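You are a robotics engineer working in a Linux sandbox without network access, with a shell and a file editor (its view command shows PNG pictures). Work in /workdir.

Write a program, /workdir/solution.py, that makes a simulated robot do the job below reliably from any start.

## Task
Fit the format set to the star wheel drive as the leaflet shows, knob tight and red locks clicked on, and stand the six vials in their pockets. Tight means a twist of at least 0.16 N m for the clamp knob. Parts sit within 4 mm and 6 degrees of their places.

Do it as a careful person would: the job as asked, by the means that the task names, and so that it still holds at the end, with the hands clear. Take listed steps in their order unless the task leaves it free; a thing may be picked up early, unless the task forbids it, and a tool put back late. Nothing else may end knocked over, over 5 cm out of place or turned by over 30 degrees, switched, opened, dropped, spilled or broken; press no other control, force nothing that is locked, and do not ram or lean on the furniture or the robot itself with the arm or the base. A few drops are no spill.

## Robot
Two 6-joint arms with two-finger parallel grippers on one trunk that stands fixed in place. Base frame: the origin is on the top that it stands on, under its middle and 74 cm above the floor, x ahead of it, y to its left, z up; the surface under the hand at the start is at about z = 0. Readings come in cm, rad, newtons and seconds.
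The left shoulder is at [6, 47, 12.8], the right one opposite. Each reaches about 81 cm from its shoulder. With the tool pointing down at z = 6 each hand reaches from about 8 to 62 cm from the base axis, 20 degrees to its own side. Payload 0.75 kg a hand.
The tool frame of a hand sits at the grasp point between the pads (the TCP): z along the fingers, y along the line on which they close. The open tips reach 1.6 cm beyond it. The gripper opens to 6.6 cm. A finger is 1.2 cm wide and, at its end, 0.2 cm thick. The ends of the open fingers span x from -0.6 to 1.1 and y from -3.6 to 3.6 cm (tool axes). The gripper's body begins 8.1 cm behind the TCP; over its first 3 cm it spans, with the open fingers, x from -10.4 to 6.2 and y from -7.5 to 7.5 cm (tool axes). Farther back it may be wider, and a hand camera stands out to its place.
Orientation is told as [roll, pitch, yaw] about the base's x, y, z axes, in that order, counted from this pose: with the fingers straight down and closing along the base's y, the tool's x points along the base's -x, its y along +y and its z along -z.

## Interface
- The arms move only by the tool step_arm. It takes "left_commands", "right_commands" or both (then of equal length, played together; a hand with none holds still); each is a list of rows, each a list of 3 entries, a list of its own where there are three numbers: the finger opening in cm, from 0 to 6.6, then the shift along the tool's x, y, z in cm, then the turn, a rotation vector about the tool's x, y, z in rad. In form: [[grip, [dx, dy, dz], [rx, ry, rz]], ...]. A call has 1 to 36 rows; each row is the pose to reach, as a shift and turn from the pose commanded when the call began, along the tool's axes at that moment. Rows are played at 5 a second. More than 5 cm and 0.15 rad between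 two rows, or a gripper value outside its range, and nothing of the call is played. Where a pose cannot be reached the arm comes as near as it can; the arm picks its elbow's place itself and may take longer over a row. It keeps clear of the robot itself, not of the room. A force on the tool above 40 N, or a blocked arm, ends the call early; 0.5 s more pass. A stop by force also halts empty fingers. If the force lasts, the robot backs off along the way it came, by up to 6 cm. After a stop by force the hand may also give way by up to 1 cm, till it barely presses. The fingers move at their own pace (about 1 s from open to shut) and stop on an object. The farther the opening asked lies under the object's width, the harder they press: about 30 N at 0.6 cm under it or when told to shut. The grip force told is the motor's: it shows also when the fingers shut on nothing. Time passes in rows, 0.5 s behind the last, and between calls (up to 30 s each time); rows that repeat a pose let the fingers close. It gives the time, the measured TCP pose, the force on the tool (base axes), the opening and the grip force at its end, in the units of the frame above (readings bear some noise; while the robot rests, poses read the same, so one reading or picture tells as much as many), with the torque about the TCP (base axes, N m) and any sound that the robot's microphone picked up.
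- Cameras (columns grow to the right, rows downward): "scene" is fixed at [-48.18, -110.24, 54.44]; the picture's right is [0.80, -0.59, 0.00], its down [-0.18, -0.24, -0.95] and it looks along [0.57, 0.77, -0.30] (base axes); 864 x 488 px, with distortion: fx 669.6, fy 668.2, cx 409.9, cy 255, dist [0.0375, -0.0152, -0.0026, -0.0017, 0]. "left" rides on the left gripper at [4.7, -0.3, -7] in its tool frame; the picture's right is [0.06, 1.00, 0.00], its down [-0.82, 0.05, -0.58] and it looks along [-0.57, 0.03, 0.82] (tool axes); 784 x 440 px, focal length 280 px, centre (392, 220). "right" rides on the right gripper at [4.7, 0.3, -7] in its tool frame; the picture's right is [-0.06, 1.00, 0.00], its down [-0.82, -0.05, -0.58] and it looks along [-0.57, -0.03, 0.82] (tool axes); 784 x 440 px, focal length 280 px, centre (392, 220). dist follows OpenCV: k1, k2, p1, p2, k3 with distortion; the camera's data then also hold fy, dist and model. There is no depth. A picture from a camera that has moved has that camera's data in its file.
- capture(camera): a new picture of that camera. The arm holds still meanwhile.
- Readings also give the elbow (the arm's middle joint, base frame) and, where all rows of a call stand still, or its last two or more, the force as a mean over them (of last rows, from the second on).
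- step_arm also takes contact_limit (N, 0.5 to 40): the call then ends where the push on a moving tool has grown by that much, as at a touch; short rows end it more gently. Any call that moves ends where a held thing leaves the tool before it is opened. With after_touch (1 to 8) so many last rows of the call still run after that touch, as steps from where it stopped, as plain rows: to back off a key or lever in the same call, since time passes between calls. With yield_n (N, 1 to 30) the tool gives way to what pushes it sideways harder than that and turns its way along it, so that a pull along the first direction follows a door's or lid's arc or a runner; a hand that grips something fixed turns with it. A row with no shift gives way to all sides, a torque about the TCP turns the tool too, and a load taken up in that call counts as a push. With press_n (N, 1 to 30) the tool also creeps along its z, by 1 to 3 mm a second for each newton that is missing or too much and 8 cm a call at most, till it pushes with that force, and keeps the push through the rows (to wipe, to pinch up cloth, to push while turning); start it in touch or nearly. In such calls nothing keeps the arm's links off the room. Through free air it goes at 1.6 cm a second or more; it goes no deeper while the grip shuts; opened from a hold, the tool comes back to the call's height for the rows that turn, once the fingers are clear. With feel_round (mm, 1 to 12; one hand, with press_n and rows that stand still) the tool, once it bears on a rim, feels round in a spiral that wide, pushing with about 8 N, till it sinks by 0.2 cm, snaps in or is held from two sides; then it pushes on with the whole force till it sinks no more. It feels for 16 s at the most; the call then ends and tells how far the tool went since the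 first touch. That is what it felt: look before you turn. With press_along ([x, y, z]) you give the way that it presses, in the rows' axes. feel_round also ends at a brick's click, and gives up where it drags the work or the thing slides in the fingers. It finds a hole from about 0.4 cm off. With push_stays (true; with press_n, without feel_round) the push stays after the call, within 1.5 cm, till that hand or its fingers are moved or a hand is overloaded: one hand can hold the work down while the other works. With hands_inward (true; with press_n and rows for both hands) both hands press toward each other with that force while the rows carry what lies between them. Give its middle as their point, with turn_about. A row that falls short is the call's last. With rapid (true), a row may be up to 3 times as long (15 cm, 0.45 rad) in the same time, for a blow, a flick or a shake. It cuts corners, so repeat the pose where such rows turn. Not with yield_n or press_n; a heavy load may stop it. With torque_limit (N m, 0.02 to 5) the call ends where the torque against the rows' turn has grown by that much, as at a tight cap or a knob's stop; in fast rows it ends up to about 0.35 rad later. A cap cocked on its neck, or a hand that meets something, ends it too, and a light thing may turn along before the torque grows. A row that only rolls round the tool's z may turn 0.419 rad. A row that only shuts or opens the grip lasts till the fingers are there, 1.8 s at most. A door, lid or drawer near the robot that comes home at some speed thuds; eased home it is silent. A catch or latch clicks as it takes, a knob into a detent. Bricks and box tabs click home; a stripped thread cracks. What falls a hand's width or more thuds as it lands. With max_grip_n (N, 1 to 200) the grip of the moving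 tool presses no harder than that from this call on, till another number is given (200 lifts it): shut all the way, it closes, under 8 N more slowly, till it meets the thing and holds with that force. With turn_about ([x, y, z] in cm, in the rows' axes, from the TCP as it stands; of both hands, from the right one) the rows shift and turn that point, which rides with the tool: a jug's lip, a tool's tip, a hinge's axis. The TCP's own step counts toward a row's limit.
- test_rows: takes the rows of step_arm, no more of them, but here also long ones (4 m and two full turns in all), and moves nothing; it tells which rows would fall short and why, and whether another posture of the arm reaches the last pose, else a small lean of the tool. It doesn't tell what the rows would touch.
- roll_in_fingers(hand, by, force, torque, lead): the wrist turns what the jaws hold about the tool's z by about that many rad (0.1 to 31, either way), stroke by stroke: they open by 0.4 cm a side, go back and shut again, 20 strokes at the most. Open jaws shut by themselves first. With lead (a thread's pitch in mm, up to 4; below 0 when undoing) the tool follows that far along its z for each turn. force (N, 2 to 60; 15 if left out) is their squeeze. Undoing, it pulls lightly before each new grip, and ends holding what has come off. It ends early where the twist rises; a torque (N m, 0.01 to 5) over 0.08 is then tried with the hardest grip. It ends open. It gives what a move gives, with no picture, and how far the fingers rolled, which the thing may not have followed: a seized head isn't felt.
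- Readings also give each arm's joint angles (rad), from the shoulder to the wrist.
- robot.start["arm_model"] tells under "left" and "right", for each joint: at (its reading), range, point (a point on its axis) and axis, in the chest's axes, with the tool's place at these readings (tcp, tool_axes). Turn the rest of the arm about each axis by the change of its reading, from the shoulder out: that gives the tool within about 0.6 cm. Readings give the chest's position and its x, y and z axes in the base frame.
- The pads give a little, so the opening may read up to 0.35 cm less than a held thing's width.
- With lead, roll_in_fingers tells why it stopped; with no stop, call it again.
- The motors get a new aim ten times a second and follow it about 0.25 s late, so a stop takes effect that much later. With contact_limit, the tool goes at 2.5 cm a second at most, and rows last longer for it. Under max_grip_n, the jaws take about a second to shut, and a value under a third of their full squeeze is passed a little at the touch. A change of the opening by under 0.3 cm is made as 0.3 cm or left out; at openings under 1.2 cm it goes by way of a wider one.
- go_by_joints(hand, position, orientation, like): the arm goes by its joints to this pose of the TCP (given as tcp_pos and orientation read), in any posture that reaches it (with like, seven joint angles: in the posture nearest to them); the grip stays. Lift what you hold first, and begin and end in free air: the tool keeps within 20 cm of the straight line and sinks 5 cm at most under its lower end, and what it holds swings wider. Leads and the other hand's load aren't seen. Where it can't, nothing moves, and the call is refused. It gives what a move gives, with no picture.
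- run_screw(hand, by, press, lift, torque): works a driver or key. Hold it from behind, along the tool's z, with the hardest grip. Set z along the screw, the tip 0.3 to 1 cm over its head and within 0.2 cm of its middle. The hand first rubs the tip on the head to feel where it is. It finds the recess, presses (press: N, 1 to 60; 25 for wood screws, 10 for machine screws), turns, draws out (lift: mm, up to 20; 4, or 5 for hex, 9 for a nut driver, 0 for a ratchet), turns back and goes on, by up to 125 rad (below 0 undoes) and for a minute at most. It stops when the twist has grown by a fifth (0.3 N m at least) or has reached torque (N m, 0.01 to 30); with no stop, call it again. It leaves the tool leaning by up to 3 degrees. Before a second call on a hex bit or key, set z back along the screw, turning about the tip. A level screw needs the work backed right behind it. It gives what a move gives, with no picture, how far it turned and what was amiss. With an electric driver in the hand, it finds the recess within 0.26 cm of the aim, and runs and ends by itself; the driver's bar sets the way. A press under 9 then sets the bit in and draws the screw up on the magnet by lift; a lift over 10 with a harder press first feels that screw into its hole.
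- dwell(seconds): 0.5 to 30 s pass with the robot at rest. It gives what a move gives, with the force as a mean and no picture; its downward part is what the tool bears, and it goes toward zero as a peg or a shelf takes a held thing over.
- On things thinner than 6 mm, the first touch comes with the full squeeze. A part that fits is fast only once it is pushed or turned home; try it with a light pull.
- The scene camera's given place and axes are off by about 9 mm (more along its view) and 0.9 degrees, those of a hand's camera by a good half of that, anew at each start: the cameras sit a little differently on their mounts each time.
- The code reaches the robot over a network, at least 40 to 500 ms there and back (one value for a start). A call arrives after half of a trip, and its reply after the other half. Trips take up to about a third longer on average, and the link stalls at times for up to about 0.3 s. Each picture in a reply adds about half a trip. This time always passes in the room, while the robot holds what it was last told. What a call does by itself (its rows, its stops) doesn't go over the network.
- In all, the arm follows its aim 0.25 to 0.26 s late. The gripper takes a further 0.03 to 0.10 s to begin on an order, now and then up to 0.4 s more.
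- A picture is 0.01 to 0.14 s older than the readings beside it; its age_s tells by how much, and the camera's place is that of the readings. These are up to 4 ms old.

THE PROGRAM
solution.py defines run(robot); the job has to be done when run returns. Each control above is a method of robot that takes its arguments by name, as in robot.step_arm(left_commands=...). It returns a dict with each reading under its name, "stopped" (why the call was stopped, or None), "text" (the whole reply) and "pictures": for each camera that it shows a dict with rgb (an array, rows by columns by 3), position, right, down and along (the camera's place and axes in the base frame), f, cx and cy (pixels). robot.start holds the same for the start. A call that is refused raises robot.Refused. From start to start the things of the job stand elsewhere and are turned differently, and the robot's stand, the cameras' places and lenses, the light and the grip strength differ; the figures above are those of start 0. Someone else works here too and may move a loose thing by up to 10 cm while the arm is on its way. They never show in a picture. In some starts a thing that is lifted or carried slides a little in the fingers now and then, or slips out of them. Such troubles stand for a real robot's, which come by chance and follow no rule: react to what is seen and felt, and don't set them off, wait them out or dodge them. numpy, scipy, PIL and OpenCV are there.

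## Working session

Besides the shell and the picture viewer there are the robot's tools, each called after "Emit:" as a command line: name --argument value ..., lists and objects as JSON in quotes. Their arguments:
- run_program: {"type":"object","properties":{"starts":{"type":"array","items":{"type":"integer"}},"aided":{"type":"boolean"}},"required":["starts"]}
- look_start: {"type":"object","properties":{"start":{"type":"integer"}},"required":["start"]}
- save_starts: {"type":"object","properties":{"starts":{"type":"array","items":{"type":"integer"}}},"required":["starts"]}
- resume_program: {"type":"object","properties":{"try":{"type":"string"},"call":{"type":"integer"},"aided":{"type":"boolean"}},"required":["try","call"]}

Start 0 reads:
time_s: 0.0
left_tcp_pos: [32.33, 14.59, 28.67]
left_orientation: [0.01, 0.009, 0.0]
left_ft_force: [0.3, -0.5, -0.2]
left_ft_torque: [0.0, -0.02, -0.01]
left_opening: 6.61
left_grip_force: 0.0
left_joint angles: [0.888, 0.25, 0.0, 1.042, 0.0, 1.864, 0.887]
left_elbow: [14.32, 36.8, 40.41]
right_tcp_pos: [33.78, -10.79, 24.75]
right_orientation: [-0.01, 0.007, 0.002]
right_ft_force: [-0.5, -1.0, -0.1]
right_ft_torque: [0.04, -0.02, -0.01]
right_opening: 6.61
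right_grip_force: 0.1
right_joint angles: [0.916, 0.375, 0.0, 0.988, 0.0, 1.792, 0.915]
right_elbow: [16.08, -33.9, 38.51]
chest position: [0.01, -0.01, 12.8]
chest axes: [[1.0, 0.0004, 0.0], [-0.0004, 1.0, 0.0], [0.0, 0.0, 1.0]]
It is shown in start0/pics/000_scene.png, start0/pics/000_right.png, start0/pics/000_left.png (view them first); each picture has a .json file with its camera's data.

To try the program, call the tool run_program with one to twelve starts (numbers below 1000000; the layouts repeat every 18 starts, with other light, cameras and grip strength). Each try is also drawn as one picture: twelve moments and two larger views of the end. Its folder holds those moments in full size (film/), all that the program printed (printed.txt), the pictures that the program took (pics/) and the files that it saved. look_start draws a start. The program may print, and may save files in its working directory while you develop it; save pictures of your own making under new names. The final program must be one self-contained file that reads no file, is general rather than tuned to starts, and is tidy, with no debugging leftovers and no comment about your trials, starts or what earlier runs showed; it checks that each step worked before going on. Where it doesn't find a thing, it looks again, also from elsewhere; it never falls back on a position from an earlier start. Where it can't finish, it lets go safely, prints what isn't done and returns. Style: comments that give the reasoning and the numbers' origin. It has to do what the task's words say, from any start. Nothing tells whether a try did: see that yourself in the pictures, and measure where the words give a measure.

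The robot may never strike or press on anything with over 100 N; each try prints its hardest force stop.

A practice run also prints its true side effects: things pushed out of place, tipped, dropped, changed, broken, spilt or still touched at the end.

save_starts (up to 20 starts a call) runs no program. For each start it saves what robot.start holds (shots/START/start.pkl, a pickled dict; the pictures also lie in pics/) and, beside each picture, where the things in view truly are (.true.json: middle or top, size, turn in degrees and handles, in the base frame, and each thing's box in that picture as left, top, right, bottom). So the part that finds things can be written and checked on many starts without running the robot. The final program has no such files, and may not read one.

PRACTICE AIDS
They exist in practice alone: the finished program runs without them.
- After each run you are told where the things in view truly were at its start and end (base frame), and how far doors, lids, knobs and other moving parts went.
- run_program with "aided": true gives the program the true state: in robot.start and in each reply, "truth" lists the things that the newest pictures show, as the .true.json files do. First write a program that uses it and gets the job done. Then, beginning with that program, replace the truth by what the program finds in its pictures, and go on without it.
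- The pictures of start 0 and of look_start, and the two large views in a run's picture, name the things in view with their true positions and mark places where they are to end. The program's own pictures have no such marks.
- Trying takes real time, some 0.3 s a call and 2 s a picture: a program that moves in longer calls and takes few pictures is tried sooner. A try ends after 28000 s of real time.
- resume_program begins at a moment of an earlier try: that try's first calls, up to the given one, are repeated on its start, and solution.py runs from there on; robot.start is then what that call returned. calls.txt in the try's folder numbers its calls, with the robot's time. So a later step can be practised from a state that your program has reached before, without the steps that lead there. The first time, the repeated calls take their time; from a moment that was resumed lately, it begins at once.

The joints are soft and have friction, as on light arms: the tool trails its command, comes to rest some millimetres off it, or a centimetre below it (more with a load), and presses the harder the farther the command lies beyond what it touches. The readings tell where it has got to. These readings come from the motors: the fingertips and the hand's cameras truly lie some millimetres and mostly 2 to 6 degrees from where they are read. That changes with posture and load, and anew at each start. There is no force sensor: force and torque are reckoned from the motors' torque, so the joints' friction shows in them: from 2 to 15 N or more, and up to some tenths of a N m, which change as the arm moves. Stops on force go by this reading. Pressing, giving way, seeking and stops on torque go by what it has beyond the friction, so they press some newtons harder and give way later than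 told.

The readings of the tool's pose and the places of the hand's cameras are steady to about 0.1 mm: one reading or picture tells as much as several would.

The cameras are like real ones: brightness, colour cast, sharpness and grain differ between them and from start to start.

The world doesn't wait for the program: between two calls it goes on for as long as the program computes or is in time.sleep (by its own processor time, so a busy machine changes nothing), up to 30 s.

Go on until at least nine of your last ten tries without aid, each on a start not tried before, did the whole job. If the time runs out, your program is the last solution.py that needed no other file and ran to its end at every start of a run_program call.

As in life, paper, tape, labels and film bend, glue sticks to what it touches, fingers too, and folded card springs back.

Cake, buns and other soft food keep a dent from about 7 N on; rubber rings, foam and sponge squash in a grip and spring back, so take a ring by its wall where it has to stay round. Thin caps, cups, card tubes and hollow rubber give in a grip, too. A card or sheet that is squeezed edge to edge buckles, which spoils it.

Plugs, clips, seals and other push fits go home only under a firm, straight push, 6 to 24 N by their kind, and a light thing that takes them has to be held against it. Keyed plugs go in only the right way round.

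```bash
cd /workdir; ls -laR . | head -50; cat start0/pics/*.json; nproc; python3 -c "import cv2, scipy, numpy; print(cv2.__version__, scipy.__version__, numpy.__version__)"
```

```text
.:
total 16
drwxr-xr-x  4 agent agent 4096 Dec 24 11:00 .
drwxr-xr-x 22 root  root  4096 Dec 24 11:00 ..
drwxr-xr-x  2 agent agent 4096 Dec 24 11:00 pics
drwxr-xr-x  3 agent agent 4096 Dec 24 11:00 start0

./pics:
total 8
drwxr-xr-x 2 agent agent 4096 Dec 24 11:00 .
drwxr-xr-x 4 agent agent 4096 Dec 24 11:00 ..

./start0:
total 12
drwxr-xr-x 3 agent agent 4096 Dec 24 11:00 .
drwxr-xr-x 4 agent agent 4096 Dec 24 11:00 ..
drwxr-xr-x 2 agent agent 4096 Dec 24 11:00 pics

./start0/pics:
total 1536
drwxr-xr-x 2 agent agent   4096 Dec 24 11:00 .
drwxr-xr-x 3 agent agent   4096 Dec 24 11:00 ..
-rw-r--r-- 1 agent agent    191 Jan  1  1970 000_left.json
-rw-r--r-- 1 agent agent 520328 Jan  1  1970 000_left.png
-rw-r--r-- 1 agent agent    197 Jan  1  1970 000_right.json
-rw-r--r-- 1 agent agent 437842 Jan  1  1970 000_right.png
-rw-r--r-- 1 agent agent    278 Jan  1  1970 000_scene.json
-rw-r--r-- 1 agent agent 588305 Jan  1  1970 000_scene.png
{"position": [27.68, 14.1, 35.68], "right": [-0.059, 0.9982, 0.0128], "down": [0.8221, 0.0413, 0.5679], "along": [0.5664, 0.044, -0.823], "f": 280.2, "cx": 392.0, "cy": 220.0, "age_s": 0.024}{"position": [29.21, -10.48, 31.77], "right": [0.0593, 0.9982, -0.0101], "down": [0.8216, -0.0431, 0.5684], "along": [0.5669, -0.042, -0.8227], "f": 280.2, "cx": 392.0, "cy": 220.0, "age_s": 0.023}{"position": [-48.18, -110.24, 54.44], "right": [0.8039, -0.5947, 0.0], "down": [-0.1789, -0.2419, -0.9537], "along": [0.5672, 0.7667, -0.3009], "f": 669.6, "cx": 409.9, "cy": 255.0, "fy": 668.2, "dist": [0.0375, -0.0152, -0.0026, -0.0017, 0], "model": "radial", "age_s": 0.078}2
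4.12.0 1.16.1 2.3.5
```

View /workdir/start0/pics/000_scene.png

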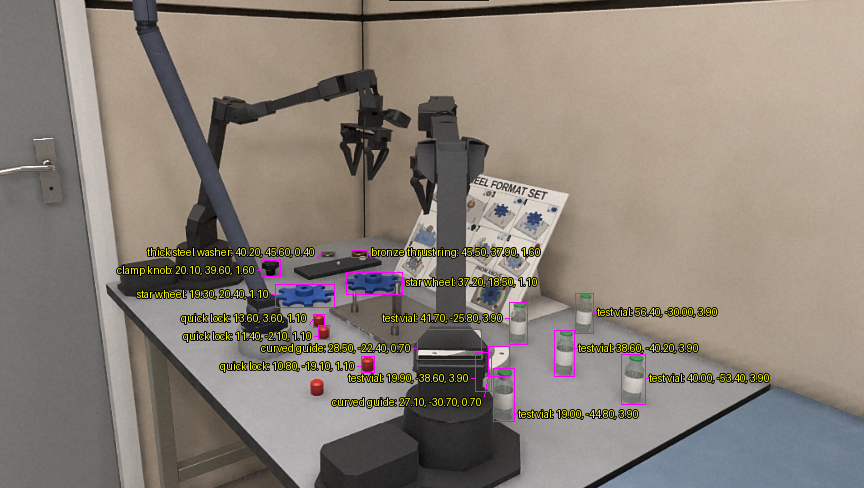

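View /workdir/start0/pics/000_right.png

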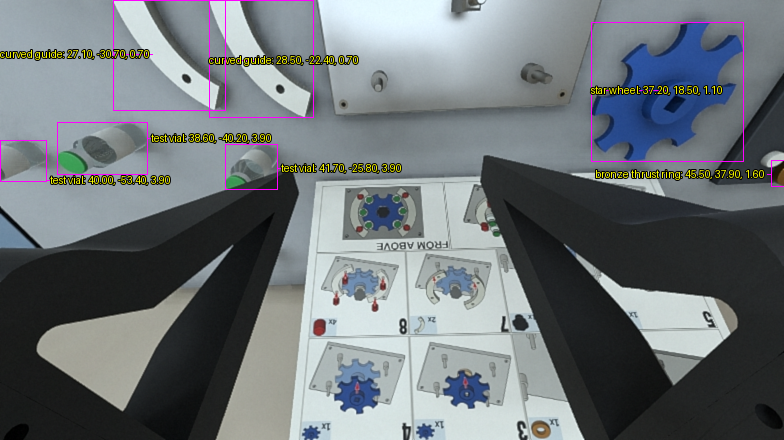

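View /workdir/start0/pics/000_left.png

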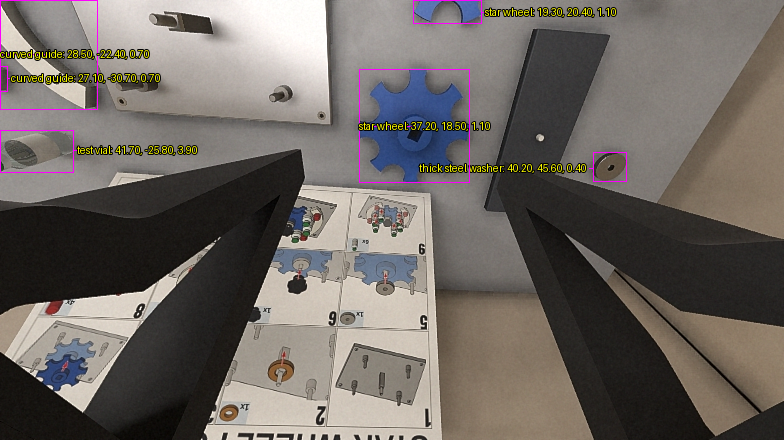

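Emit:
save_starts --starts '[0,1,2,3,4,5,6,7,8,9,10,11,12,13,14,15,16,17]'

```text
shots/0: start.pkl, pics/000_scene.true.json, pics/000_right.true.json, pics/000_left.true.json
shots/1: start.pkl, pics/000_scene.true.json, pics/000_right.true.json, pics/000_left.true.json
shots/2: start.pkl, pics/000_scene.true.json, pics/000_right.true.json, pics/000_left.true.json
shots/3: start.pkl, pics/000_scene.true.json, pics/000_right.true.json, pics/000_left.true.json
shots/4: start.pkl, pics/000_scene.true.json, pics/000_right.true.json, pics/000_left.true.json
shots/5: start.pkl, pics/000_scene.true.json, pics/000_right.true.json, pics/000_left.true.json
shots/6: start.pkl, pics/000_scene.true.json, pics/000_right.true.json, pics/000_left.true.json
shots/7: start.pkl, pics/000_scene.true.json, pics/000_right.true.json, pics/000_left.true.json
shots/8: start.pkl, pics/000_scene.true.json, pics/000_right.true.json, pics/000_left.true.json
shots/9: start.pkl, pics/000_scene.true.json, pics/000_right.true.json, pics/000_left.true.json
shots/10: start.pkl, pics/000_scene.true.json, pics/000_right.true.json, pics/000_left.true.json
shots/11: start.pkl, pics/000_scene.true.json, pics/000_right.true.json, pics/000_left.true.json
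shots/12: start.pkl, pics/000_scene.true.json, pics/000_right.true.json, pics/000_left.true.json
shots/13: start.pkl, pics/000_scene.true.json, pics/000_right.true.json, pics/000_left.true.json
shots/14: start.pkl, pics/000_scene.true.json, pics/000_right.true.json, pics/000_left.true.json
shots/15: start.pkl, pics/000_scene.true.json, pics/000_right.true.json, pics/000_left.true.json
shots/16: start.pkl, pics/000_scene.true.json, pics/000_right.true.json, pics/000_left.true.json
shots/17: start.pkl, pics/000_scene.true.json, pics/000_right.true.json, pics/000_left.true.json
```

Emit:
look_start --start 1

```text
time_s: 0.0
left_tcp_pos: [27.78, 8.38, 28.07]
left_orientation: [0.01, 0.005, -0.002]
left_ft_force: [0.0, 0.5, -1.1]
left_ft_torque: [-0.05, 0.02, -0.02]
left_opening: 6.6
left_grip_force: 0.1
left_joint angles: [1.058, 0.356, 0.0, 0.902, 0.0, 1.895, 1.054]
left_elbow: [13.88, 32.99, 38.82]
right_tcp_pos: [32.21, -14.8, 24.81]
right_orientation: [-0.009, 0.007, 0.0]
right_ft_force: [-0.7, 0.0, -0.1]
right_ft_torque: [-0.02, 0.02, 0.01]
right_opening: 6.6
right_grip_force: 0.1
right_joint angles: [0.887, 0.208, 0.0, 1.236, 0.0, 1.712, 0.885]
right_elbow: [13.6, -37.68, 40.89]
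chest position: [0.0, -0.0, 12.79]
chest axes: [[1.0, 0.0, 0.0], [0.0, 1.0, 0.0], [0.0, 0.0, 1.0]]
pictures: runs/002_start1/pics/000_scene.png, runs/002_start1/pics/000_right.png, runs/002_start1/pics/000_left.png
```

```bash
cd /workdir; ls shots/0 shots/0/pics; cat shots/0/pics/000_scene.true.json; echo; cat shots/0/pics/000_left.true.json; python3 -c "
import pickle
s=pickle.load(open('shots/0/start.pkl','rb'))
for k,v in s.items():
    if k!='pictures': print(k,':',v)
print({k:{kk:(vv if kk!='rgb' else vv.shape) for kk,vv in v.items()} for k,v in s['pictures'].items()})
"
```

```text
shots/0:
pics
start.pkl

shots/0/pics:
000_left.json
000_left.png
000_left.true.json
000_right.json
000_right.png
000_right.true.json
000_scene.json
000_scene.png
000_scene.true.json
{"time_s": 0.0, "things": [{"name": "bronze thrust ring", "centre": [45.5, 37.9, 1.6], "size": [4.4, 4.4, 0.8], "yaw": 157.0, "tilt": 0, "foot_top_z": [1.2, 2.0], "box": [351, 250, 367, 257]}, {"name": "thick steel washer", "centre": [40.2, 45.6, 0.4], "size": [3.8, 3.8, 0.8], "yaw": -43.0, "tilt": 0, "foot_top_z": [0.0, 0.8], "box": [321, 251, 335, 257]}, {"name": "star wheel", "centre": [19.3, 20.4, 1.1], "size": [13.2, 13.2, 2.2], "yaw": -88.0, "tilt": 0, "foot_top_z": [0.0, 2.2], "box": [275, 284, 334, 307]}, {"name": "star wheel", "centre": [37.2, 18.5, 1.1], "size": [13.2, 13.2, 2.2], "yaw": -110.0, "tilt": 0, "foot_top_z": [0.0, 2.2], "box": [346, 272, 402, 294]}, {"name": "curved guide", "centre": [28.5, -22.4, 0.7], "size": [6.1, 17.7, 1.4], "yaw": -82.0, "tilt": 0, "foot_top_z": [0.0, 1.4], "box": [417, 329, 481, 359]}, {"name": "curved guide", "centre": [27.1, -30.7, 0.7], "size": [6.1, 17.7, 1.4], "yaw": -88.0, "tilt": 0, "foot_top_z": [0.0, 1.4], "box": [488, 346, 509, 376]}, {"name": "test vial",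 "centre": [38.6, -40.2, 3.9], "size": [3.0, 3.0, 7.8], "yaw": -78.0, "tilt": 0, "foot_top_z": [0.0, 7.8], "box": [554, 330, 574, 376]}, {"name": "test vial", "centre": [19.0, -44.8, 3.9], "size": [3.0, 3.0, 7.8], "yaw": 137.0, "tilt": 0, "foot_top_z": [0.0, 7.8], "box": [493, 368, 514, 421]}, {"name": "test vial", "centre": [41.7, -25.8, 3.9], "size": [3.0, 3.0, 7.8], "yaw": 155.0, "tilt": 0, "foot_top_z": [0.0, 7.8], "box": [509, 302, 527, 344]}, {"name": "test vial", "centre": [56.4, -30.0, 3.9], "size": [3.0, 3.0, 7.8], "yaw": -14.0, "tilt": 0, "foot_top_z": [0.0, 7.8], "box": [575, 293, 593, 333]}, {"name": "test vial", "centre": [19.9, -38.6, 3.9], "size": [3.0, 3.0, 7.8], "yaw": -81.0, "tilt": 0, "foot_top_z": [0.0, 7.8], "box": [475, 352, 491, 391]}, {"name": "test vial", "centre": [40.0, -53.4, 3.9], "size": [3.0, 3.0, 7.8], "yaw": 11.0, "tilt": 0, "foot_top_z": [0.0, 7.8], "box": [621, 354, 645, 404]}, {"name": "clamp knob", "centre": [20.1, 39.6, 1.6], "size": [4.2, 4.2, 3.2], "yaw": 163.0, "tilt": 0, "foot_top_z": [0.0, 3.2], "box": [261, 260, 280, 276]}, {"name": "quick lock", "centre": [11.4, -2.1, 1.1], "size": [2.2, 2.2, 2.2], "yaw": 18.0, "tilt": 0, "foot_top_z": [0.0, 2.2], "box": [318, 325, 329, 339]}, {"name": "quick lock", "centre": [10.8, -19.1, 1.1], "size": [2.2, 2.2, 2.2], "yaw": -117.0, "tilt": 0, "foot_top_z": [0.0, 2.2], "box": [361, 356, 374, 372]}, {"name": "quick lock", "centre": [13.6, 3.6, 1.1], "size": [2.2, 2.2, 2.2], "yaw": 64.0, "tilt": 0, "foot_top_z": [0.0, 2.2], "box": [313, 314, 324, 327]}]}
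{"time_s": 0.0, "things": [{"name": "bronze thrust ring", "centre": [45.5, 37.9, 1.6], "size": [4.4, 4.4, 0.8], "yaw": 157.0, "tilt": 0, "foot_top_z": [1.2, 2.0]}, {"name": "thick steel washer", "centre": [40.2, 45.6, 0.4], "size": [3.8, 3.8, 0.8], "yaw": -43.0, "tilt": 0, "foot_top_z": [0.0, 0.8], "box": [593, 152, 626, 181]}, {"name": "star wheel", "centre": [19.3, 20.4, 1.1], "size": [13.2, 13.2, 2.2], "yaw": -88.0, "tilt": 0, "foot_top_z": [0.0, 2.2], "box": [413, 0, 481, 23]}, {"name": "star wheel", "centre": [37.2, 18.5, 1.1], "size": [13.2, 13.2, 2.2], "yaw": -110.0, "tilt": 0, "foot_top_z": [0.0, 2.2], "box": [359, 69, 469, 182]}, {"name": "curved guide", "centre": [28.5, -22.4, 0.7], "size": [6.1, 17.7, 1.4], "yaw": -82.0, "tilt": 0, "foot_top_z": [0.0, 1.4], "box": [0, 0, 97, 109]}, {"name": "curved guide", "centre": [27.1, -30.7, 0.7], "size": [6.1, 17.7, 1.4], "yaw": -88.0, "tilt": 0, "foot_top_z": [0.0, 1.4], "box": [0, 66, 7, 91]}, {"name": "test vial", "centre": [38.6, -40.2, 3.9], "size": [3.0, 3.0, 7.8], "yaw": -78.0, "tilt": 0, "foot_top_z": [0.0, 7.8]}, {"name": "test vial", "centre": [19.0, -44.8, 3.9], "size": [3.0, 3.0, 7.8], "yaw": 137.0, "tilt": 0, "foot_top_z": [0.0, 7.8]}, {"name": "test vial", "centre": [41.7, -25.8, 3.9], "size": [3.0, 3.0, 7.8], "yaw": 155.0, "tilt": 0, "foot_top_z": [0.0, 7.8], "box": [0, 130, 73, 172]}, {"name": "test vial", "centre": [56.4, -30.0, 3.9], "size": [3.0, 3.0, 7.8], "yaw": -14.0, "tilt": 0, "foot_top_z": [0.0, 7.8]}, {"name": "test vial", "centre": [19.9, -38.6, 3.9], "size": [3.0, 3.0, 7.8], "yaw": -81.0, "tilt": 0, "foot_top_z": [0.0, 7.8]}, {"name": "test vial", "centre": [40.0, -53.4, 3.9], "size": [3.0, 3.0, 7.8], "yaw": 11.0, "tilt": 0, "foot_top_z": [0.0, 7.8]}, {"name": "clamp knob", "centre": [20.1, 39.6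, 1.6], "size": [4.2, 4.2, 3.2], "yaw": 163.0, "tilt": 0, "foot_top_z": [0.0, 3.2]}, {"name": "quick lock", "centre": [11.4, -2.1, 1.1], "size": [2.2, 2.2, 2.2], "yaw": 18.0, "tilt": 0, "foot_top_z": [0.0, 2.2]}, {"name": "quick lock", "centre": [10.8, -19.1, 1.1], "size": [2.2, 2.2, 2.2], "yaw": -117.0, "tilt": 0, "foot_top_z": [0.0, 2.2]}, {"name": "quick lock", "centre": [13.6, 3.6, 1.1], "size": [2.2, 2.2, 2.2], "yaw": 64.0, "tilt": 0, "foot_top_z": [0.0, 2.2]}]}stopped : None
text : time_s: 0.0
left_tcp_pos: [32.33, 14.59, 28.67]
left_orientation: [0.01, 0.009, 0.0]
left_ft_force: [0.3, -0.5, -0.2]
left_ft_torque: [0.0, -0.02, -0.01]
left_opening: 6.61
left_grip_force: 0.0
left_joint angles: [0.888, 0.25, 0.0, 1.042, 0.0, 1.864, 0.887]
left_elbow: [14.32, 36.8, 40.41]
right_tcp_pos: [33.78, -10.79, 24.75]
right_orientation: [-0.01, 0.007, 0.002]
right_ft_force: [-0.5, -1.0, -0.1]
right_ft_torque: [0.04, -0.02, -0.01]
right_opening: 6.61
right_grip_force: 0.1
right_joint angles: [0.916, 0.375, 0.0, 0.988, 0.0, 1.792, 0.915]
right_elbow: [16.08, -33.9, 38.51]
chest position: [0.01, -0.01, 12.8]
chest axes: [[1.0, 0.0004, 0.0], [-0.0004, 1.0, 0.0], [0.0, 0.0, 1.0]]
time_s : 0.0
left_tcp_pos : [32.33, 14.59, 28.67]
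left_orientation : [0.01, 0.009, 0.0]
left_ft_force : [0.3, -0.5, -0.2]
left_ft_torque : [0.0, -0.02, -0.01]
left_opening : 6.61
left_grip_force : 0.0
left_joint angles : [0.888, 0.25, 0.0, 1.042, 0.0, 1.864, 0.887]
left_elbow : [14.32, 36.8, 40.41]
right_tcp_pos : [33.78, -10.79, 24.75]
right_orientation : [-0.01, 0.007, 0.002]
right_ft_force : [-0.5, -1.0, -0.1]
right_ft_torque : [0.04, -0.02, -0.01]
right_opening : 6.61
right_grip_force : 0.1
right_joint angles : [0.916, 0.375, 0.0, 0.988, 0.0, 1.792, 0.915]
right_elbow : [16.08, -33.9, 38.51]
chest position : [0.01, -0.01, 12.8]
chest axes : [[1.0, 0.0004, 0.0], [-0.0004, 1.0, 0.0], [0.0, 0.0, 1.0]]
arm_model : {'left': {'at': [0.8889, 0.25028, 0.0, 1.04231, -0.00017, 1.86314, 0.8875], 'range': [[-3.05433, 3.05433], [-1.81514, 1.22173], [0.0, 0.0], [0.03491, 3.10669], [-3.05433, 3.05433], [-1.8326, 2.19911], [-3.05433, 3.05433]], 'point': [[6.0, 47.0, -4.8], [6.0, 47.0, 0.0], [6.0, 47.0, 0.0], [14.32, 36.75, 27.59], [26.44, 21.82, 33.09], [32.5, 14.36, 35.84], [32.41, 14.48, 25.36]], 'axis': [[0.0, 0.0, -1.0], [0.7764, 0.6303, 0.0], [0.0, 0.0, 0.0], [0.7764, 0.6303, 0.0], [-0.606, 0.7465, -0.2747], [0.7763, 0.6303, 0.0002], [0.0087, -0.0111, 0.9999]], 'slides': [False, False, False, False, False, False, False], 'tcp': [32.33, 14.58, 15.86], 'tool_axes': [[-1.0, 0.0006, 0.008], [0.0006, 0.9999, 0.0111], [-0.0079, 0.0111, -0.9999]]}, 'right': {'at': [0.91682, 0.37507, 0.0, 0.98786, -0.00035, 1.79176, 0.91508], 'range': [[-3.05433, 3.05433], [-1.81514, 1.22173], [0.0, 0.0], [0.03491, 3.10669], [-3.05433, 3.05433], [-1.8326, 2.19911], [-3.05433, 3.05433]], 'point': [[6.0, -47.0, -4.8], [6.0, -47.0, 0.0], [6.0, -47.0, 0.0], [16.06, -33.88, 25.74], [27.96, -18.35, 29.86], [33.92, -10.58, 31.93], [33.84, -10.69, 21.45]], 'axis':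 [[0.0, 0.0, 1.0], [-0.7936, 0.6084, 0.0], [0.0, 0.0, 0.0], [-0.7936, 0.6084, 0.0], [0.5953, 0.7766, 0.2064], [-0.7936, 0.6084, -0.0004], [-0.0077, -0.0106, -0.9999]], 'slides': [False, False, False, False, False, False, False], 'tcp': [33.77, -10.8, 11.95], 'tool_axes': [[-1.0, -0.0007, 0.0069], [-0.0008, 0.9999, -0.0106], [-0.0069, -0.0106, -0.9999]]}}
{'scene': {'position': array([ -48.18, -110.24,   54.44]), 'right': array([ 0.8039, -0.5947,  0.    ]), 'down': array([-0.1789, -0.2419, -0.9537]), 'along': array([ 0.5672,  0.7667, -0.3009]), 'f': 669.6, 'cx': 409.9, 'cy': 255.0, 'fy': 668.2, 'dist': array([ 0.0375, -0.0152, -0.0026, -0.0017,  0.    ]), 'model': 'radial', 'age_s': 0.078, 'rgb': (488, 864, 3)}, 'right': {'position': array([ 29.21, -10.48,  31.77]), 'right': array([ 0.0593,  0.9982, -0.0101]), 'down': array([ 0.8216, -0.0431,  0.5684]), 'along': array([ 0.5669, -0.042 , -0.8227]), 'f': 280.2, 'cx': 392.0, 'cy': 220.0, 'age_s': 0.023, 'rgb': (440, 784, 3)}, 'left': {'position': array([27.68, 14.1 , 35.68]), 'right': array([-0.059 ,  0.9982,  0.0128]), 'down': array([0.8221, 0.0413, 0.5679]), 'along': array([ 0.5664,  0.044 , -0.823 ]), 'f': 280.2, 'cx': 392.0, 'cy': 220.0, 'age_s': 0.024, 'rgb': (440, 784, 3)}}
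```

View /workdir/runs/002_start1/pics/000_scene.png

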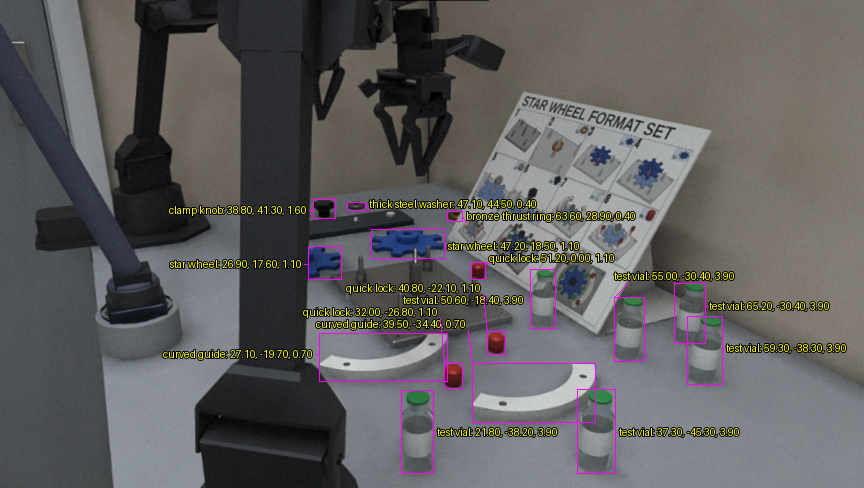

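```bash
cd /workdir; mkdir -p viz; cat > tools_montage.py <<'E'
import pickle, numpy as np, cv2, json
for cam in ['scene','left','right']:
    for part in range(2):
        ims=[]
        for s in range(part*9,part*9+9):
            d=pickle.load(open(f'shots/{s}/start.pkl','rb'))
            im=d['pictures'][cam]['rgb'][:,:,::-1].copy()
            im=cv2.resize(im,(640,360),interpolation=cv2.INTER_AREA)
            cv2.putText(im,str(s),(5,25),0,0.9,(0,255,255),2)
            ims.append(im)
        m=np.vstack([np.hstack(ims[i*3:i*3+3]) for i in range(3)])
        cv2.imwrite(f'viz/m_{cam}_{part}.jpg',m)
for s in range(18):
    d=pickle.load(open(f'shots/{s}/start.pkl','rb'))
    p=d['pictures']['scene']
    print(s,p['position'],p['along'],p['f'],p['rgb'].shape,d['pictures']['left']['f'],d['pictures']['right']['f'],d['left_tcp_pos'],d['right_tcp_pos'],d['arm_model']['left']['point'][0], d['chest position'])
    th={}
    for cam in ['scene','left','right']:
        for t in json.load(open(f'shots/{s}/pics/000_{cam}.true.json'))['things']:
            th[(t['name'],tuple(t['centre']))]=t
    by={}
    for (n,c),t in th.items(): by.setdefault(n,[]).append((c,t['yaw']) if n in('curved guide','star wheel') else c)
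    for n,v in by.items(): print('    ',n,v)
E
python3 tools_montage.py
```

```text
0 [ -48.18 -110.24   54.44] [ 0.5672  0.7667 -0.3009] 669.6 (488, 864, 3) 280.2 280.2 [32.33, 14.59, 28.67] [33.78, -10.79, 24.75] [6.0, 47.0, -4.8] [0.01, -0.01, 12.8]
     bronze thrust ring [(45.5, 37.9, 1.6)]
     thick steel washer [(40.2, 45.6, 0.4)]
     star wheel [((19.3, 20.4, 1.1), -88.0), ((37.2, 18.5, 1.1), -110.0)]
     curved guide [((28.5, -22.4, 0.7), -82.0), ((27.1, -30.7, 0.7), -88.0)]
     test vial [(38.6, -40.2, 3.9), (19.0, -44.8, 3.9), (41.7, -25.8, 3.9), (56.4, -30.0, 3.9), (19.9, -38.6, 3.9), (40.0, -53.4, 3.9)]
     clamp knob [(20.1, 39.6, 1.6)]
     quick lock [(11.4, -2.1, 1.1), (10.8, -19.1, 1.1), (13.6, 3.6, 1.1)]
1 [ -1.78 -87.16  42.58] [ 0.4003  0.846  -0.3521] 669.6 (488, 864, 3) 280.2 280.2 [27.78, 8.38, 28.07] [32.21, -14.8, 24.81] [6.0, 47.0, -4.8] [0.0, -0.0, 12.79]
     bronze thrust ring [(63.6, 28.9, 0.4)]
     thick steel washer [(47.1, 44.5, 0.4)]
     star wheel [((26.9, 17.6, 1.1), -158.0), ((47.2, 18.5, 1.1), -110.0)]
     curved guide [((27.1, -19.7, 0.7), -90.0), ((39.5, -34.4, 0.7), -86.0)]
     test vial [(65.2, -30.4, 3.9), (59.3, -38.3, 3.9), (37.3, -45.3, 3.9), (21.8, -38.2, 3.9), (50.6, -18.4, 3.9), (55.0, -30.4, 3.9)]
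     clamp knob [(38.8, 41.3, 1.6)]
     quick lock [(51.2, 0.0, 1.1), (32.0, -26.8, 1.1), (40.8, -22.1, 1.1)]
2 [  9.01 -89.64  51.63] [ 0.4029  0.8085 -0.429 ] 647.6 (488, 864, 3) 280.2 280.2 [31.35, 16.53, 24.82] [31.92, -15.25, 24.85] [6.0, 47.0, -4.8] [-0.02, -0.01, 12.8]
     bronze thrust ring [(43.2, 42.1, 0.4)]
     thick steel washer [(27.2, 38.7, 0.4)]
     star wheel [((19.5, 14.0, 1.1), -90.0), ((47.2, 18.5, 1.1), -110.0)]
     curved guide [((35.3, -22.2, 0.7), -99.0), ((38.0, -30.2, 0.7), -90.0)]
     test vial [(17.7, -25.7, 3.9), (52.1, -49.2, 3.9), (53.5, -40.8, 3.9), (38.3, -44.6, 3.9), (16.0, -32.8, 3.9), (54.0, -29.5, 3.9)]
     clamp knob [(56.9, 37.9, 1.6)]
     quick lock [(51.6, -0.7, 1.1), (50.0, 6.7, 1.1), (18.4, -16.8, 1.1)]
3 [  7.21 -90.64  49.73] [ 0.3395  0.8424 -0.4185] 643.9 (488, 864, 3) 280.2 280.2 [33.58, 25.02, 28.23] [34.4, -8.52, 24.72] [6.0, 47.0, -4.8] [-0.02, 0.0, 12.82]
     bronze thrust ring [(57.0, 42.6, 0.4)]
     thick steel washer [(49.3, 44.4, 0.4)]
     star wheel [((12.1, 23.6, 1.1), 6.0), ((42.2, 23.5, 1.1), -110.0)]
     curved guide [((31.4, -16.0, 0.7), 89.0), ((32.3, -24.4, 0.7), -93.0)]
     test vial [(33.8, -34.1, 3.9), (53.7, -46.1, 3.9), (5.9, -32.9, 3.9), (46.3, -28.9, 3.9), (12.4, -28.3, 3.9), (32.7, -44.8, 3.9)]
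     clamp knob [(32.5, 44.7, 1.6)]
     quick lock [(46.0, -15.0, 1.1), (46.8, 0.8, 1.1), (17.4, -8.3, 1.1)]
4 [ -37.36 -113.93   63.26] [ 0.5107  0.7733 -0.3757] 669.6 (488, 864, 3) 280.2 280.2 [32.55, 13.97, 24.85] [32.77, -13.41, 24.82] [6.0, 47.0, -4.8] [-0.01, -0.0, 12.79]
     bronze thrust ring [(51.0, 38.7, 1.6)]
     thick steel washer [(29.3, 32.0, 0.4)]
     star wheel [((19.0, 18.9, 1.1), -10.0), ((44.0, 19.3, 1.1), -118.0)]
     curved guide [((41.4, -38.9, 0.7), -174.0), ((32.5, -20.8, 0.7), 89.0)]
     test vial [(59.2, -37.3, 3.9), (54.0, -42.2, 3.9), (49.7, -33.2, 3.9), (19.8, -16.3, 3.9), (36.1, -52.3, 3.9), (27.6, -32.7, 3.9)]
     clamp knob [(30.2, 39.8, 1.6)]
     quick lock [(51.4, -20.6, 1.1), (51.8, -6.7, 1.1), (12.3, -20.9, 1.1)]
5 [-24.39  42.82  77.81] [ 0.5064 -0.4474 -0.7371] 583.5 (488, 864, 3) 280.2 280.2 [34.15, 9.55, 24.67] [34.23, -23.98, 24.92] [6.0, 47.0, -4.8] [0.0, -0.0, 12.82]
     bronze thrust ring [(25.5, -8.1, 1.6)]
     thick steel washer [(54.8, 23.8, 0.4)]
     star wheel [((18.0, 18.1, 1.1), 175.0), ((37.2, 18.5, 1.1), -110.0)]
     curved guide [((31.9, -22.9, 0.7), -94.0), ((18.7, -48.0, 0.7), 176.0)]
     test vial [(49.1, -37.8, 3.9), (33.1, -35.4, 3.9), (17.5, -24.6, 3.9), (49.4, -30.8, 3.9), (20.7, -34.3, 3.9), (43.4, -52.7, 3.9)]
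     clamp knob [(32.5, 34.4, 2.8)]
     quick lock [(14.2, 33.3, 1.1), (9.8, 2.9, 1.1), (0.1, -14.7, 1.1)]
6 [-50.1  -88.23  71.9 ] [ 0.6165  0.6493 -0.4454] 669.6 (488, 864, 3) 280.2 280.2 [31.17, 16.88, 24.9] [32.8, -13.31, 24.84] [6.0, 47.0, -4.8] [-0.03, 0.0, 12.8]
     bronze thrust ring [(60.2, 42.7, 0.4)]
     thick steel washer [(34.9, -1.4, 1.6)]
     star wheel [((16.4, 16.3, 1.1), 169.0), ((47.2, 18.5, 1.1), -110.0)]
     curved guide [((38.0, -23.7, 0.7), -90.0), ((37.6, -33.0, 0.7), -92.0)]
     test vial [(18.3, -30.4, 3.9), (38.5, -40.7, 3.9), (7.6, -17.9, 3.9), (32.2, -41.2, 3.9), (50.7, -41.2, 3.9)]
     clamp knob [(27.9, 38.6, 1.6)]
     quick lock [(24.4, -14.5, 1.1), (23.7, -6.9, 1.1), (15.6, -8.1, 1.1), (14.7, -19.7, 1.1)]
7 [ -26.46 -155.02   90.39] [ 0.29   0.853 -0.434] 669.6 (488, 864, 3) 280.2 280.2 [30.49, 18.06, 24.91] [27.7, -8.48, 28.31] [6.0, 47.0, -4.8] [0.01, -0.01, 12.79]
     bronze thrust ring [(48.9, 39.4, 1.3)]
     thick steel washer [(32.6, 38.3, 0.4)]
     star wheel [((28.7, 22.6, 1.1), -74.0), ((47.2, 18.5, 1.1), -110.0)]
     curved guide [((33.6, -22.9, 0.7), -93.0), ((38.0, -30.2, 0.7), -90.0)]
     test vial [(17.9, -38.2, 3.9), (46.0, -37.5, 3.9), (19.3, -19.7, 3.9), (11.9, -19.7, 3.9), (23.5, -45.2, 3.9), (19.4, -32.6, 3.9)]
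     clamp knob [(56.2, 41.3, 1.6)]
     quick lock [(50.0, -0.3, 1.1), (25.2, -1.6, 1.1), (50.9, -12.5, 1.1)]
8 [-50.98 -94.4   62.36] [ 0.6068  0.7034 -0.3703] 669.6 (488, 864, 3) 280.2 280.2 [30.07, 18.76, 28.02] [27.49, -9.37, 28.39] [6.0, 47.0, -4.8] [0.01, 0.01, 12.81]
     bronze thrust ring [(46.2, 40.7, 1.6)]
     thick steel washer [(39.3, 37.4, 1.6)]
     star wheel [((12.5, 15.1, 1.1), -118.0), ((42.2, 23.5, 1.1), -110.0)]
     curved guide [((33.0, -18.7, 0.7), -90.0), ((36.9, -25.9, 0.7), -91.0)]
     test vial [(29.8, -33.4, 3.9), (36.0, -38.0, 3.9), (7.9, -18.3, 3.9), (33.0, -47.1, 3.9), (59.2, -27.6, 3.9), (44.9, -40.6, 3.9)]
     clamp knob [(19.2, 36.5, 1.6)]
     quick lock [(16.0, -11.5, 1.1), (45.8, -7.6, 1.1), (13.6, -6.2, 1.1)]
9 [ -8.71 -93.01  42.51] [ 0.5118  0.7863 -0.3462] 669.6 (488, 864, 3) 280.2 280.2 [31.1, 16.99, 24.8] [32.65, -13.8, 24.78] [6.0, 47.0, -4.8] [-0.0, -0.01, 12.79]
     bronze thrust ring [(63.2, 27.8, 0.4)]
     thick steel washer [(31.6, 42.8, 0.4)]
     star wheel [((19.4, 16.5, 1.1), 176.0), ((47.2, 18.5, 1.1), -110.0)]
     curved guide [((61.2, -42.4, 0.7), 155.0), ((23.3, -42.7, 0.7), 122.0)]
     test vial [(27.5, -21.4, 3.9), (23.2, -8.7, 3.9), (47.2, -21.1, 3.9), (38.4, -31.0, 3.9), (34.8, -24.2, 3.9), (40.7, -46.4, 3.9)]
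     clamp knob [(32.9, 35.6, 2.8)]
     quick lock [(22.9, -15.1, 1.1), (49.6, -3.0, 1.1), (41.3, -24.3, 1.1)]
10 [ 11.26 -86.67  36.17] [ 0.2901  0.9151 -0.28  ] 603.7 (488, 864, 3) 280.2 280.2 [31.05, 17.16, 24.84] [28.4, -5.9, 28.36] [6.0, 47.0, -4.8] [0.01, 0.02, 12.79]
     bronze thrust ring [(21.0, 42.1, 0.4)]
     thick steel washer [(30.5, 53.4, 0.4)]
     star wheel [((26.6, 26.9, 1.1), -138.0), ((47.2, 28.5, 1.1), -110.0)]
     curved guide [((38.6, -32.5, 0.7), 105.0), ((36.0, -16.9, 0.7), -86.0)]
     test vial [(25.0, -41.2, 3.9), (24.1, -3.6, 3.9), (17.1, -7.6, 3.9), (50.6, -20.5, 3.9), (65.0, -27.0, 3.9), (18.6, -18.9, 3.9)]
     clamp knob [(35.7, 8.6, 2.8)]
     quick lock [(48.8, -4.5, 1.1), (22.4, 1.7, 1.1), (50.0, 13.1, 1.1)]
11 [-24.34 -90.5   61.87] [ 0.5275  0.7009 -0.4802] 669.6 (488, 864, 3) 280.2 280.2 [32.36, 14.46, 24.84] [33.42, -11.83, 24.74] [6.0, 47.0, -4.8] [-0.03, 0.01, 12.81]
     bronze thrust ring [(43.3, 41.7, 0.4)]
     thick steel washer [(24.3, 34.4, 0.4)]
     star wheel [((28.2, 17.5, 1.1), 0.0), ((47.2, 18.5, 1.1), -110.0)]
     curved guide [((30.2, -32.6, 0.7), -170.0), ((56.0, -47.1, 0.7), -153.0)]
     test vial [(57.3, -33.0, 3.9), (49.0, -10.3, 3.9), (39.9, -34.3, 3.9), (35.8, -48.0, 3.9), (19.4, -47.9, 3.9)]
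     clamp knob [(17.8, 16.2, 1.6)]
     quick lock [(15.0, 6.8, 1.1), (24.0, -16.5, 1.1), (23.4, -8.6, 1.1), (10.4, -12.7, 1.1)]
12 [ -6.56 -78.16  53.22] [ 0.4635  0.7395 -0.4881] 669.6 (488, 864, 3) 280.2 280.2 [27.35, 9.69, 29.11] [33.79, -10.66, 24.79] [6.0, 47.0, -4.8] [-0.01, 0.0, 12.81]
     bronze thrust ring [(35.5, 44.7, 0.4)]
     thick steel washer [(17.4, 2.7, 0.4)]
     star wheel [((22.2, 22.6, 1.1), 10.0), ((47.2, 18.5, 1.1), -110.0)]
     curved guide [((39.4, -22.3, 0.7), -96.0), ((38.8, -33.8, 0.7), -76.0)]
     test vial [(52.7, -44.5, 3.9), (38.0, -43.2, 3.9), (14.4, -8.0, 3.9), (64.3, -32.6, 3.9), (20.1, -39.8, 3.9), (51.2, -14.5, 3.9)]
     clamp knob [(30.0, 35.8, 1.8)]
     quick lock [(26.3, 10.4, 1.1), (22.3, -28.0, 1.1), (23.9, -16.0, 1.1)]
13 [-25.31 -72.87  45.57] [ 0.6871  0.6212 -0.3768] 669.6 (488, 864, 3) 280.2 280.2 [32.74, 13.57, 24.83] [32.43, -14.24, 26.93] [6.0, 47.0, -4.8] [-0.01, 0.0, 12.79]
     bronze thrust ring [(64.1, 24.9, 0.4)]
     thick steel washer [(17.6, 23.6, 0.4)]
     star wheel [((30.5, 18.5, 1.1), -78.0), ((47.2, 18.5, 1.1), -110.0)]
     curved guide [((10.9, -12.2, 0.7), -18.0), ((40.8, -30.8, 0.7), -85.0)]
     test vial [(42.5, -38.3, 3.9), (42.8, -21.4, 3.9), (30.7, -51.0, 3.9), (42.2, -44.9, 3.9), (43.9, -51.1, 3.9)]
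     clamp knob [(50.0, 37.2, 2.8)]
     quick lock [(51.1, 1.6, 1.1), (20.9, 2.8, 1.1), (14.7, 14.9, 1.1), (24.0, -8.7, 1.1)]
14 [ -50.78 -145.78   58.01] [ 0.5197  0.8156 -0.2543] 669.6 (488, 864, 3) 280.2 280.2 [33.13, 12.67, 24.77] [33.71, -10.92, 24.74] [6.0, 47.0, -4.8] [0.0, 0.01, 12.79]
     bronze thrust ring [(40.5, 47.8, 0.4)]
     thick steel washer [(32.0, 47.5, 0.4)]
     star wheel [((14.7, 15.6, 1.1), -102.0), ((42.2, 23.5, 1.1), -110.0)]
     curved guide [((36.3, -17.6, 0.7), -91.0), ((33.0, -25.2, 0.7), -90.0)]
     test vial [(37.1, -46.2, 3.9), (58.4, -39.1, 3.9), (47.6, -25.4, 3.9), (23.3, -32.0, 3.9), (43.9, -32.9, 3.9), (60.2, -31.4, 3.9)]
     clamp knob [(21.0, 35.3, 1.6)]
     quick lock [(45.9, 11.1, 1.1), (1.9, -7.3, 1.1), (2.7, -25.7, 1.1)]
15 [  2.61   8.41 112.41] [ 0.1961  0.0067 -0.9806] 573.3 (488, 864, 3) 280.2 280.2 [28.81, 20.65, 31.37] [34.81, -6.68, 24.6] [6.0, 47.0, -4.8] [-0.0, -0.01, 12.78]
     bronze thrust ring [(43.2, 43.9, 1.4)]
     thick steel washer [(32.4, -2.5, 1.6)]
     star wheel [((24.5, 25.3, 1.1), 88.0), ((41.5, 25.7, 1.1), -112.0)]
     curved guide [((27.8, -14.8, 0.7), -98.0), ((36.3, -28.9, 0.7), -70.0)]
     test vial [(46.1, -17.7, 3.9), (20.6, -34.9, 3.9), (40.0, -39.2, 3.9), (17.0, -23.8, 3.9), (56.4, -27.6, 3.9), (49.9, -37.6, 3.9)]
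     clamp knob [(19.8, 38.7, 1.6)]
     quick lock [(12.6, -9.4, 1.1), (14.0, 25.6, 1.1), (14.3, -0.3, 1.1)]
16 [ -3.86 -95.95  50.77] [ 0.3977  0.8229 -0.4058] 669.6 (488, 864, 3) 280.2 280.2 [31.4, 16.48, 24.83] [33.99, -9.91, 24.73] [6.0, 47.0, -4.8] [-0.01, 0.0, 12.81]
     bronze thrust ring [(48.3, 44.2, 0.4)]
     thick steel washer [(58.2, 37.9, 0.4)]
     star wheel [((17.3, 24.5, 1.1), -80.0), ((45.0, 19.7, 1.1), -179.0)]
     curved guide [((29.5, -43.0, 0.7), -99.0), ((40.1, -32.2, 0.7), -82.0)]
     test vial [(63.6, -30.5, 3.9), (37.4, -51.1, 3.9), (59.2, -49.9, 3.9), (18.2, -19.2, 3.9), (52.4, -53.4, 3.9), (44.5, -44.6, 3.9)]
     clamp knob [(34.2, 20.8, 1.6)]
     quick lock [(11.6, -1.2, 1.1), (24.0, -20.1, 1.1)]
     hub board [(42.5, 32.5, 0.9)]
17 [  7.52 -93.65  42.81] [ 0.3653  0.8298 -0.4219] 645.1 (488, 864, 3) 280.2 280.2 [33.65, 11.1, 24.75] [32.03, -15.22, 24.87] [6.0, 47.0, -4.8] [-0.01, -0.0, 12.8]
     bronze thrust ring [(39.2, -0.5, 1.6)]
     thick steel washer [(34.3, 44.0, 0.4)]
     star wheel [((30.5, 18.5, 1.1), -78.0), ((47.2, 18.5, 1.1), -110.0)]
     curved guide [((22.5, -42.9, 0.7), -9.0), ((43.9, -28.6, 0.7), -88.0)]
     test vial [(46.1, -18.4, 3.9), (22.3, -13.9, 3.9), (32.5, -42.1, 3.9), (40.3, -19.3, 3.9), (47.1, -48.7, 3.9), (40.4, -42.8, 3.9)]
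     clamp knob [(44.9, 38.7, 1.6)]
     quick lock [(24.2, -20.7, 1.1), (51.4, -6.8, 1.1)]
     hub board [(42.5, 32.5, 0.9)]
```

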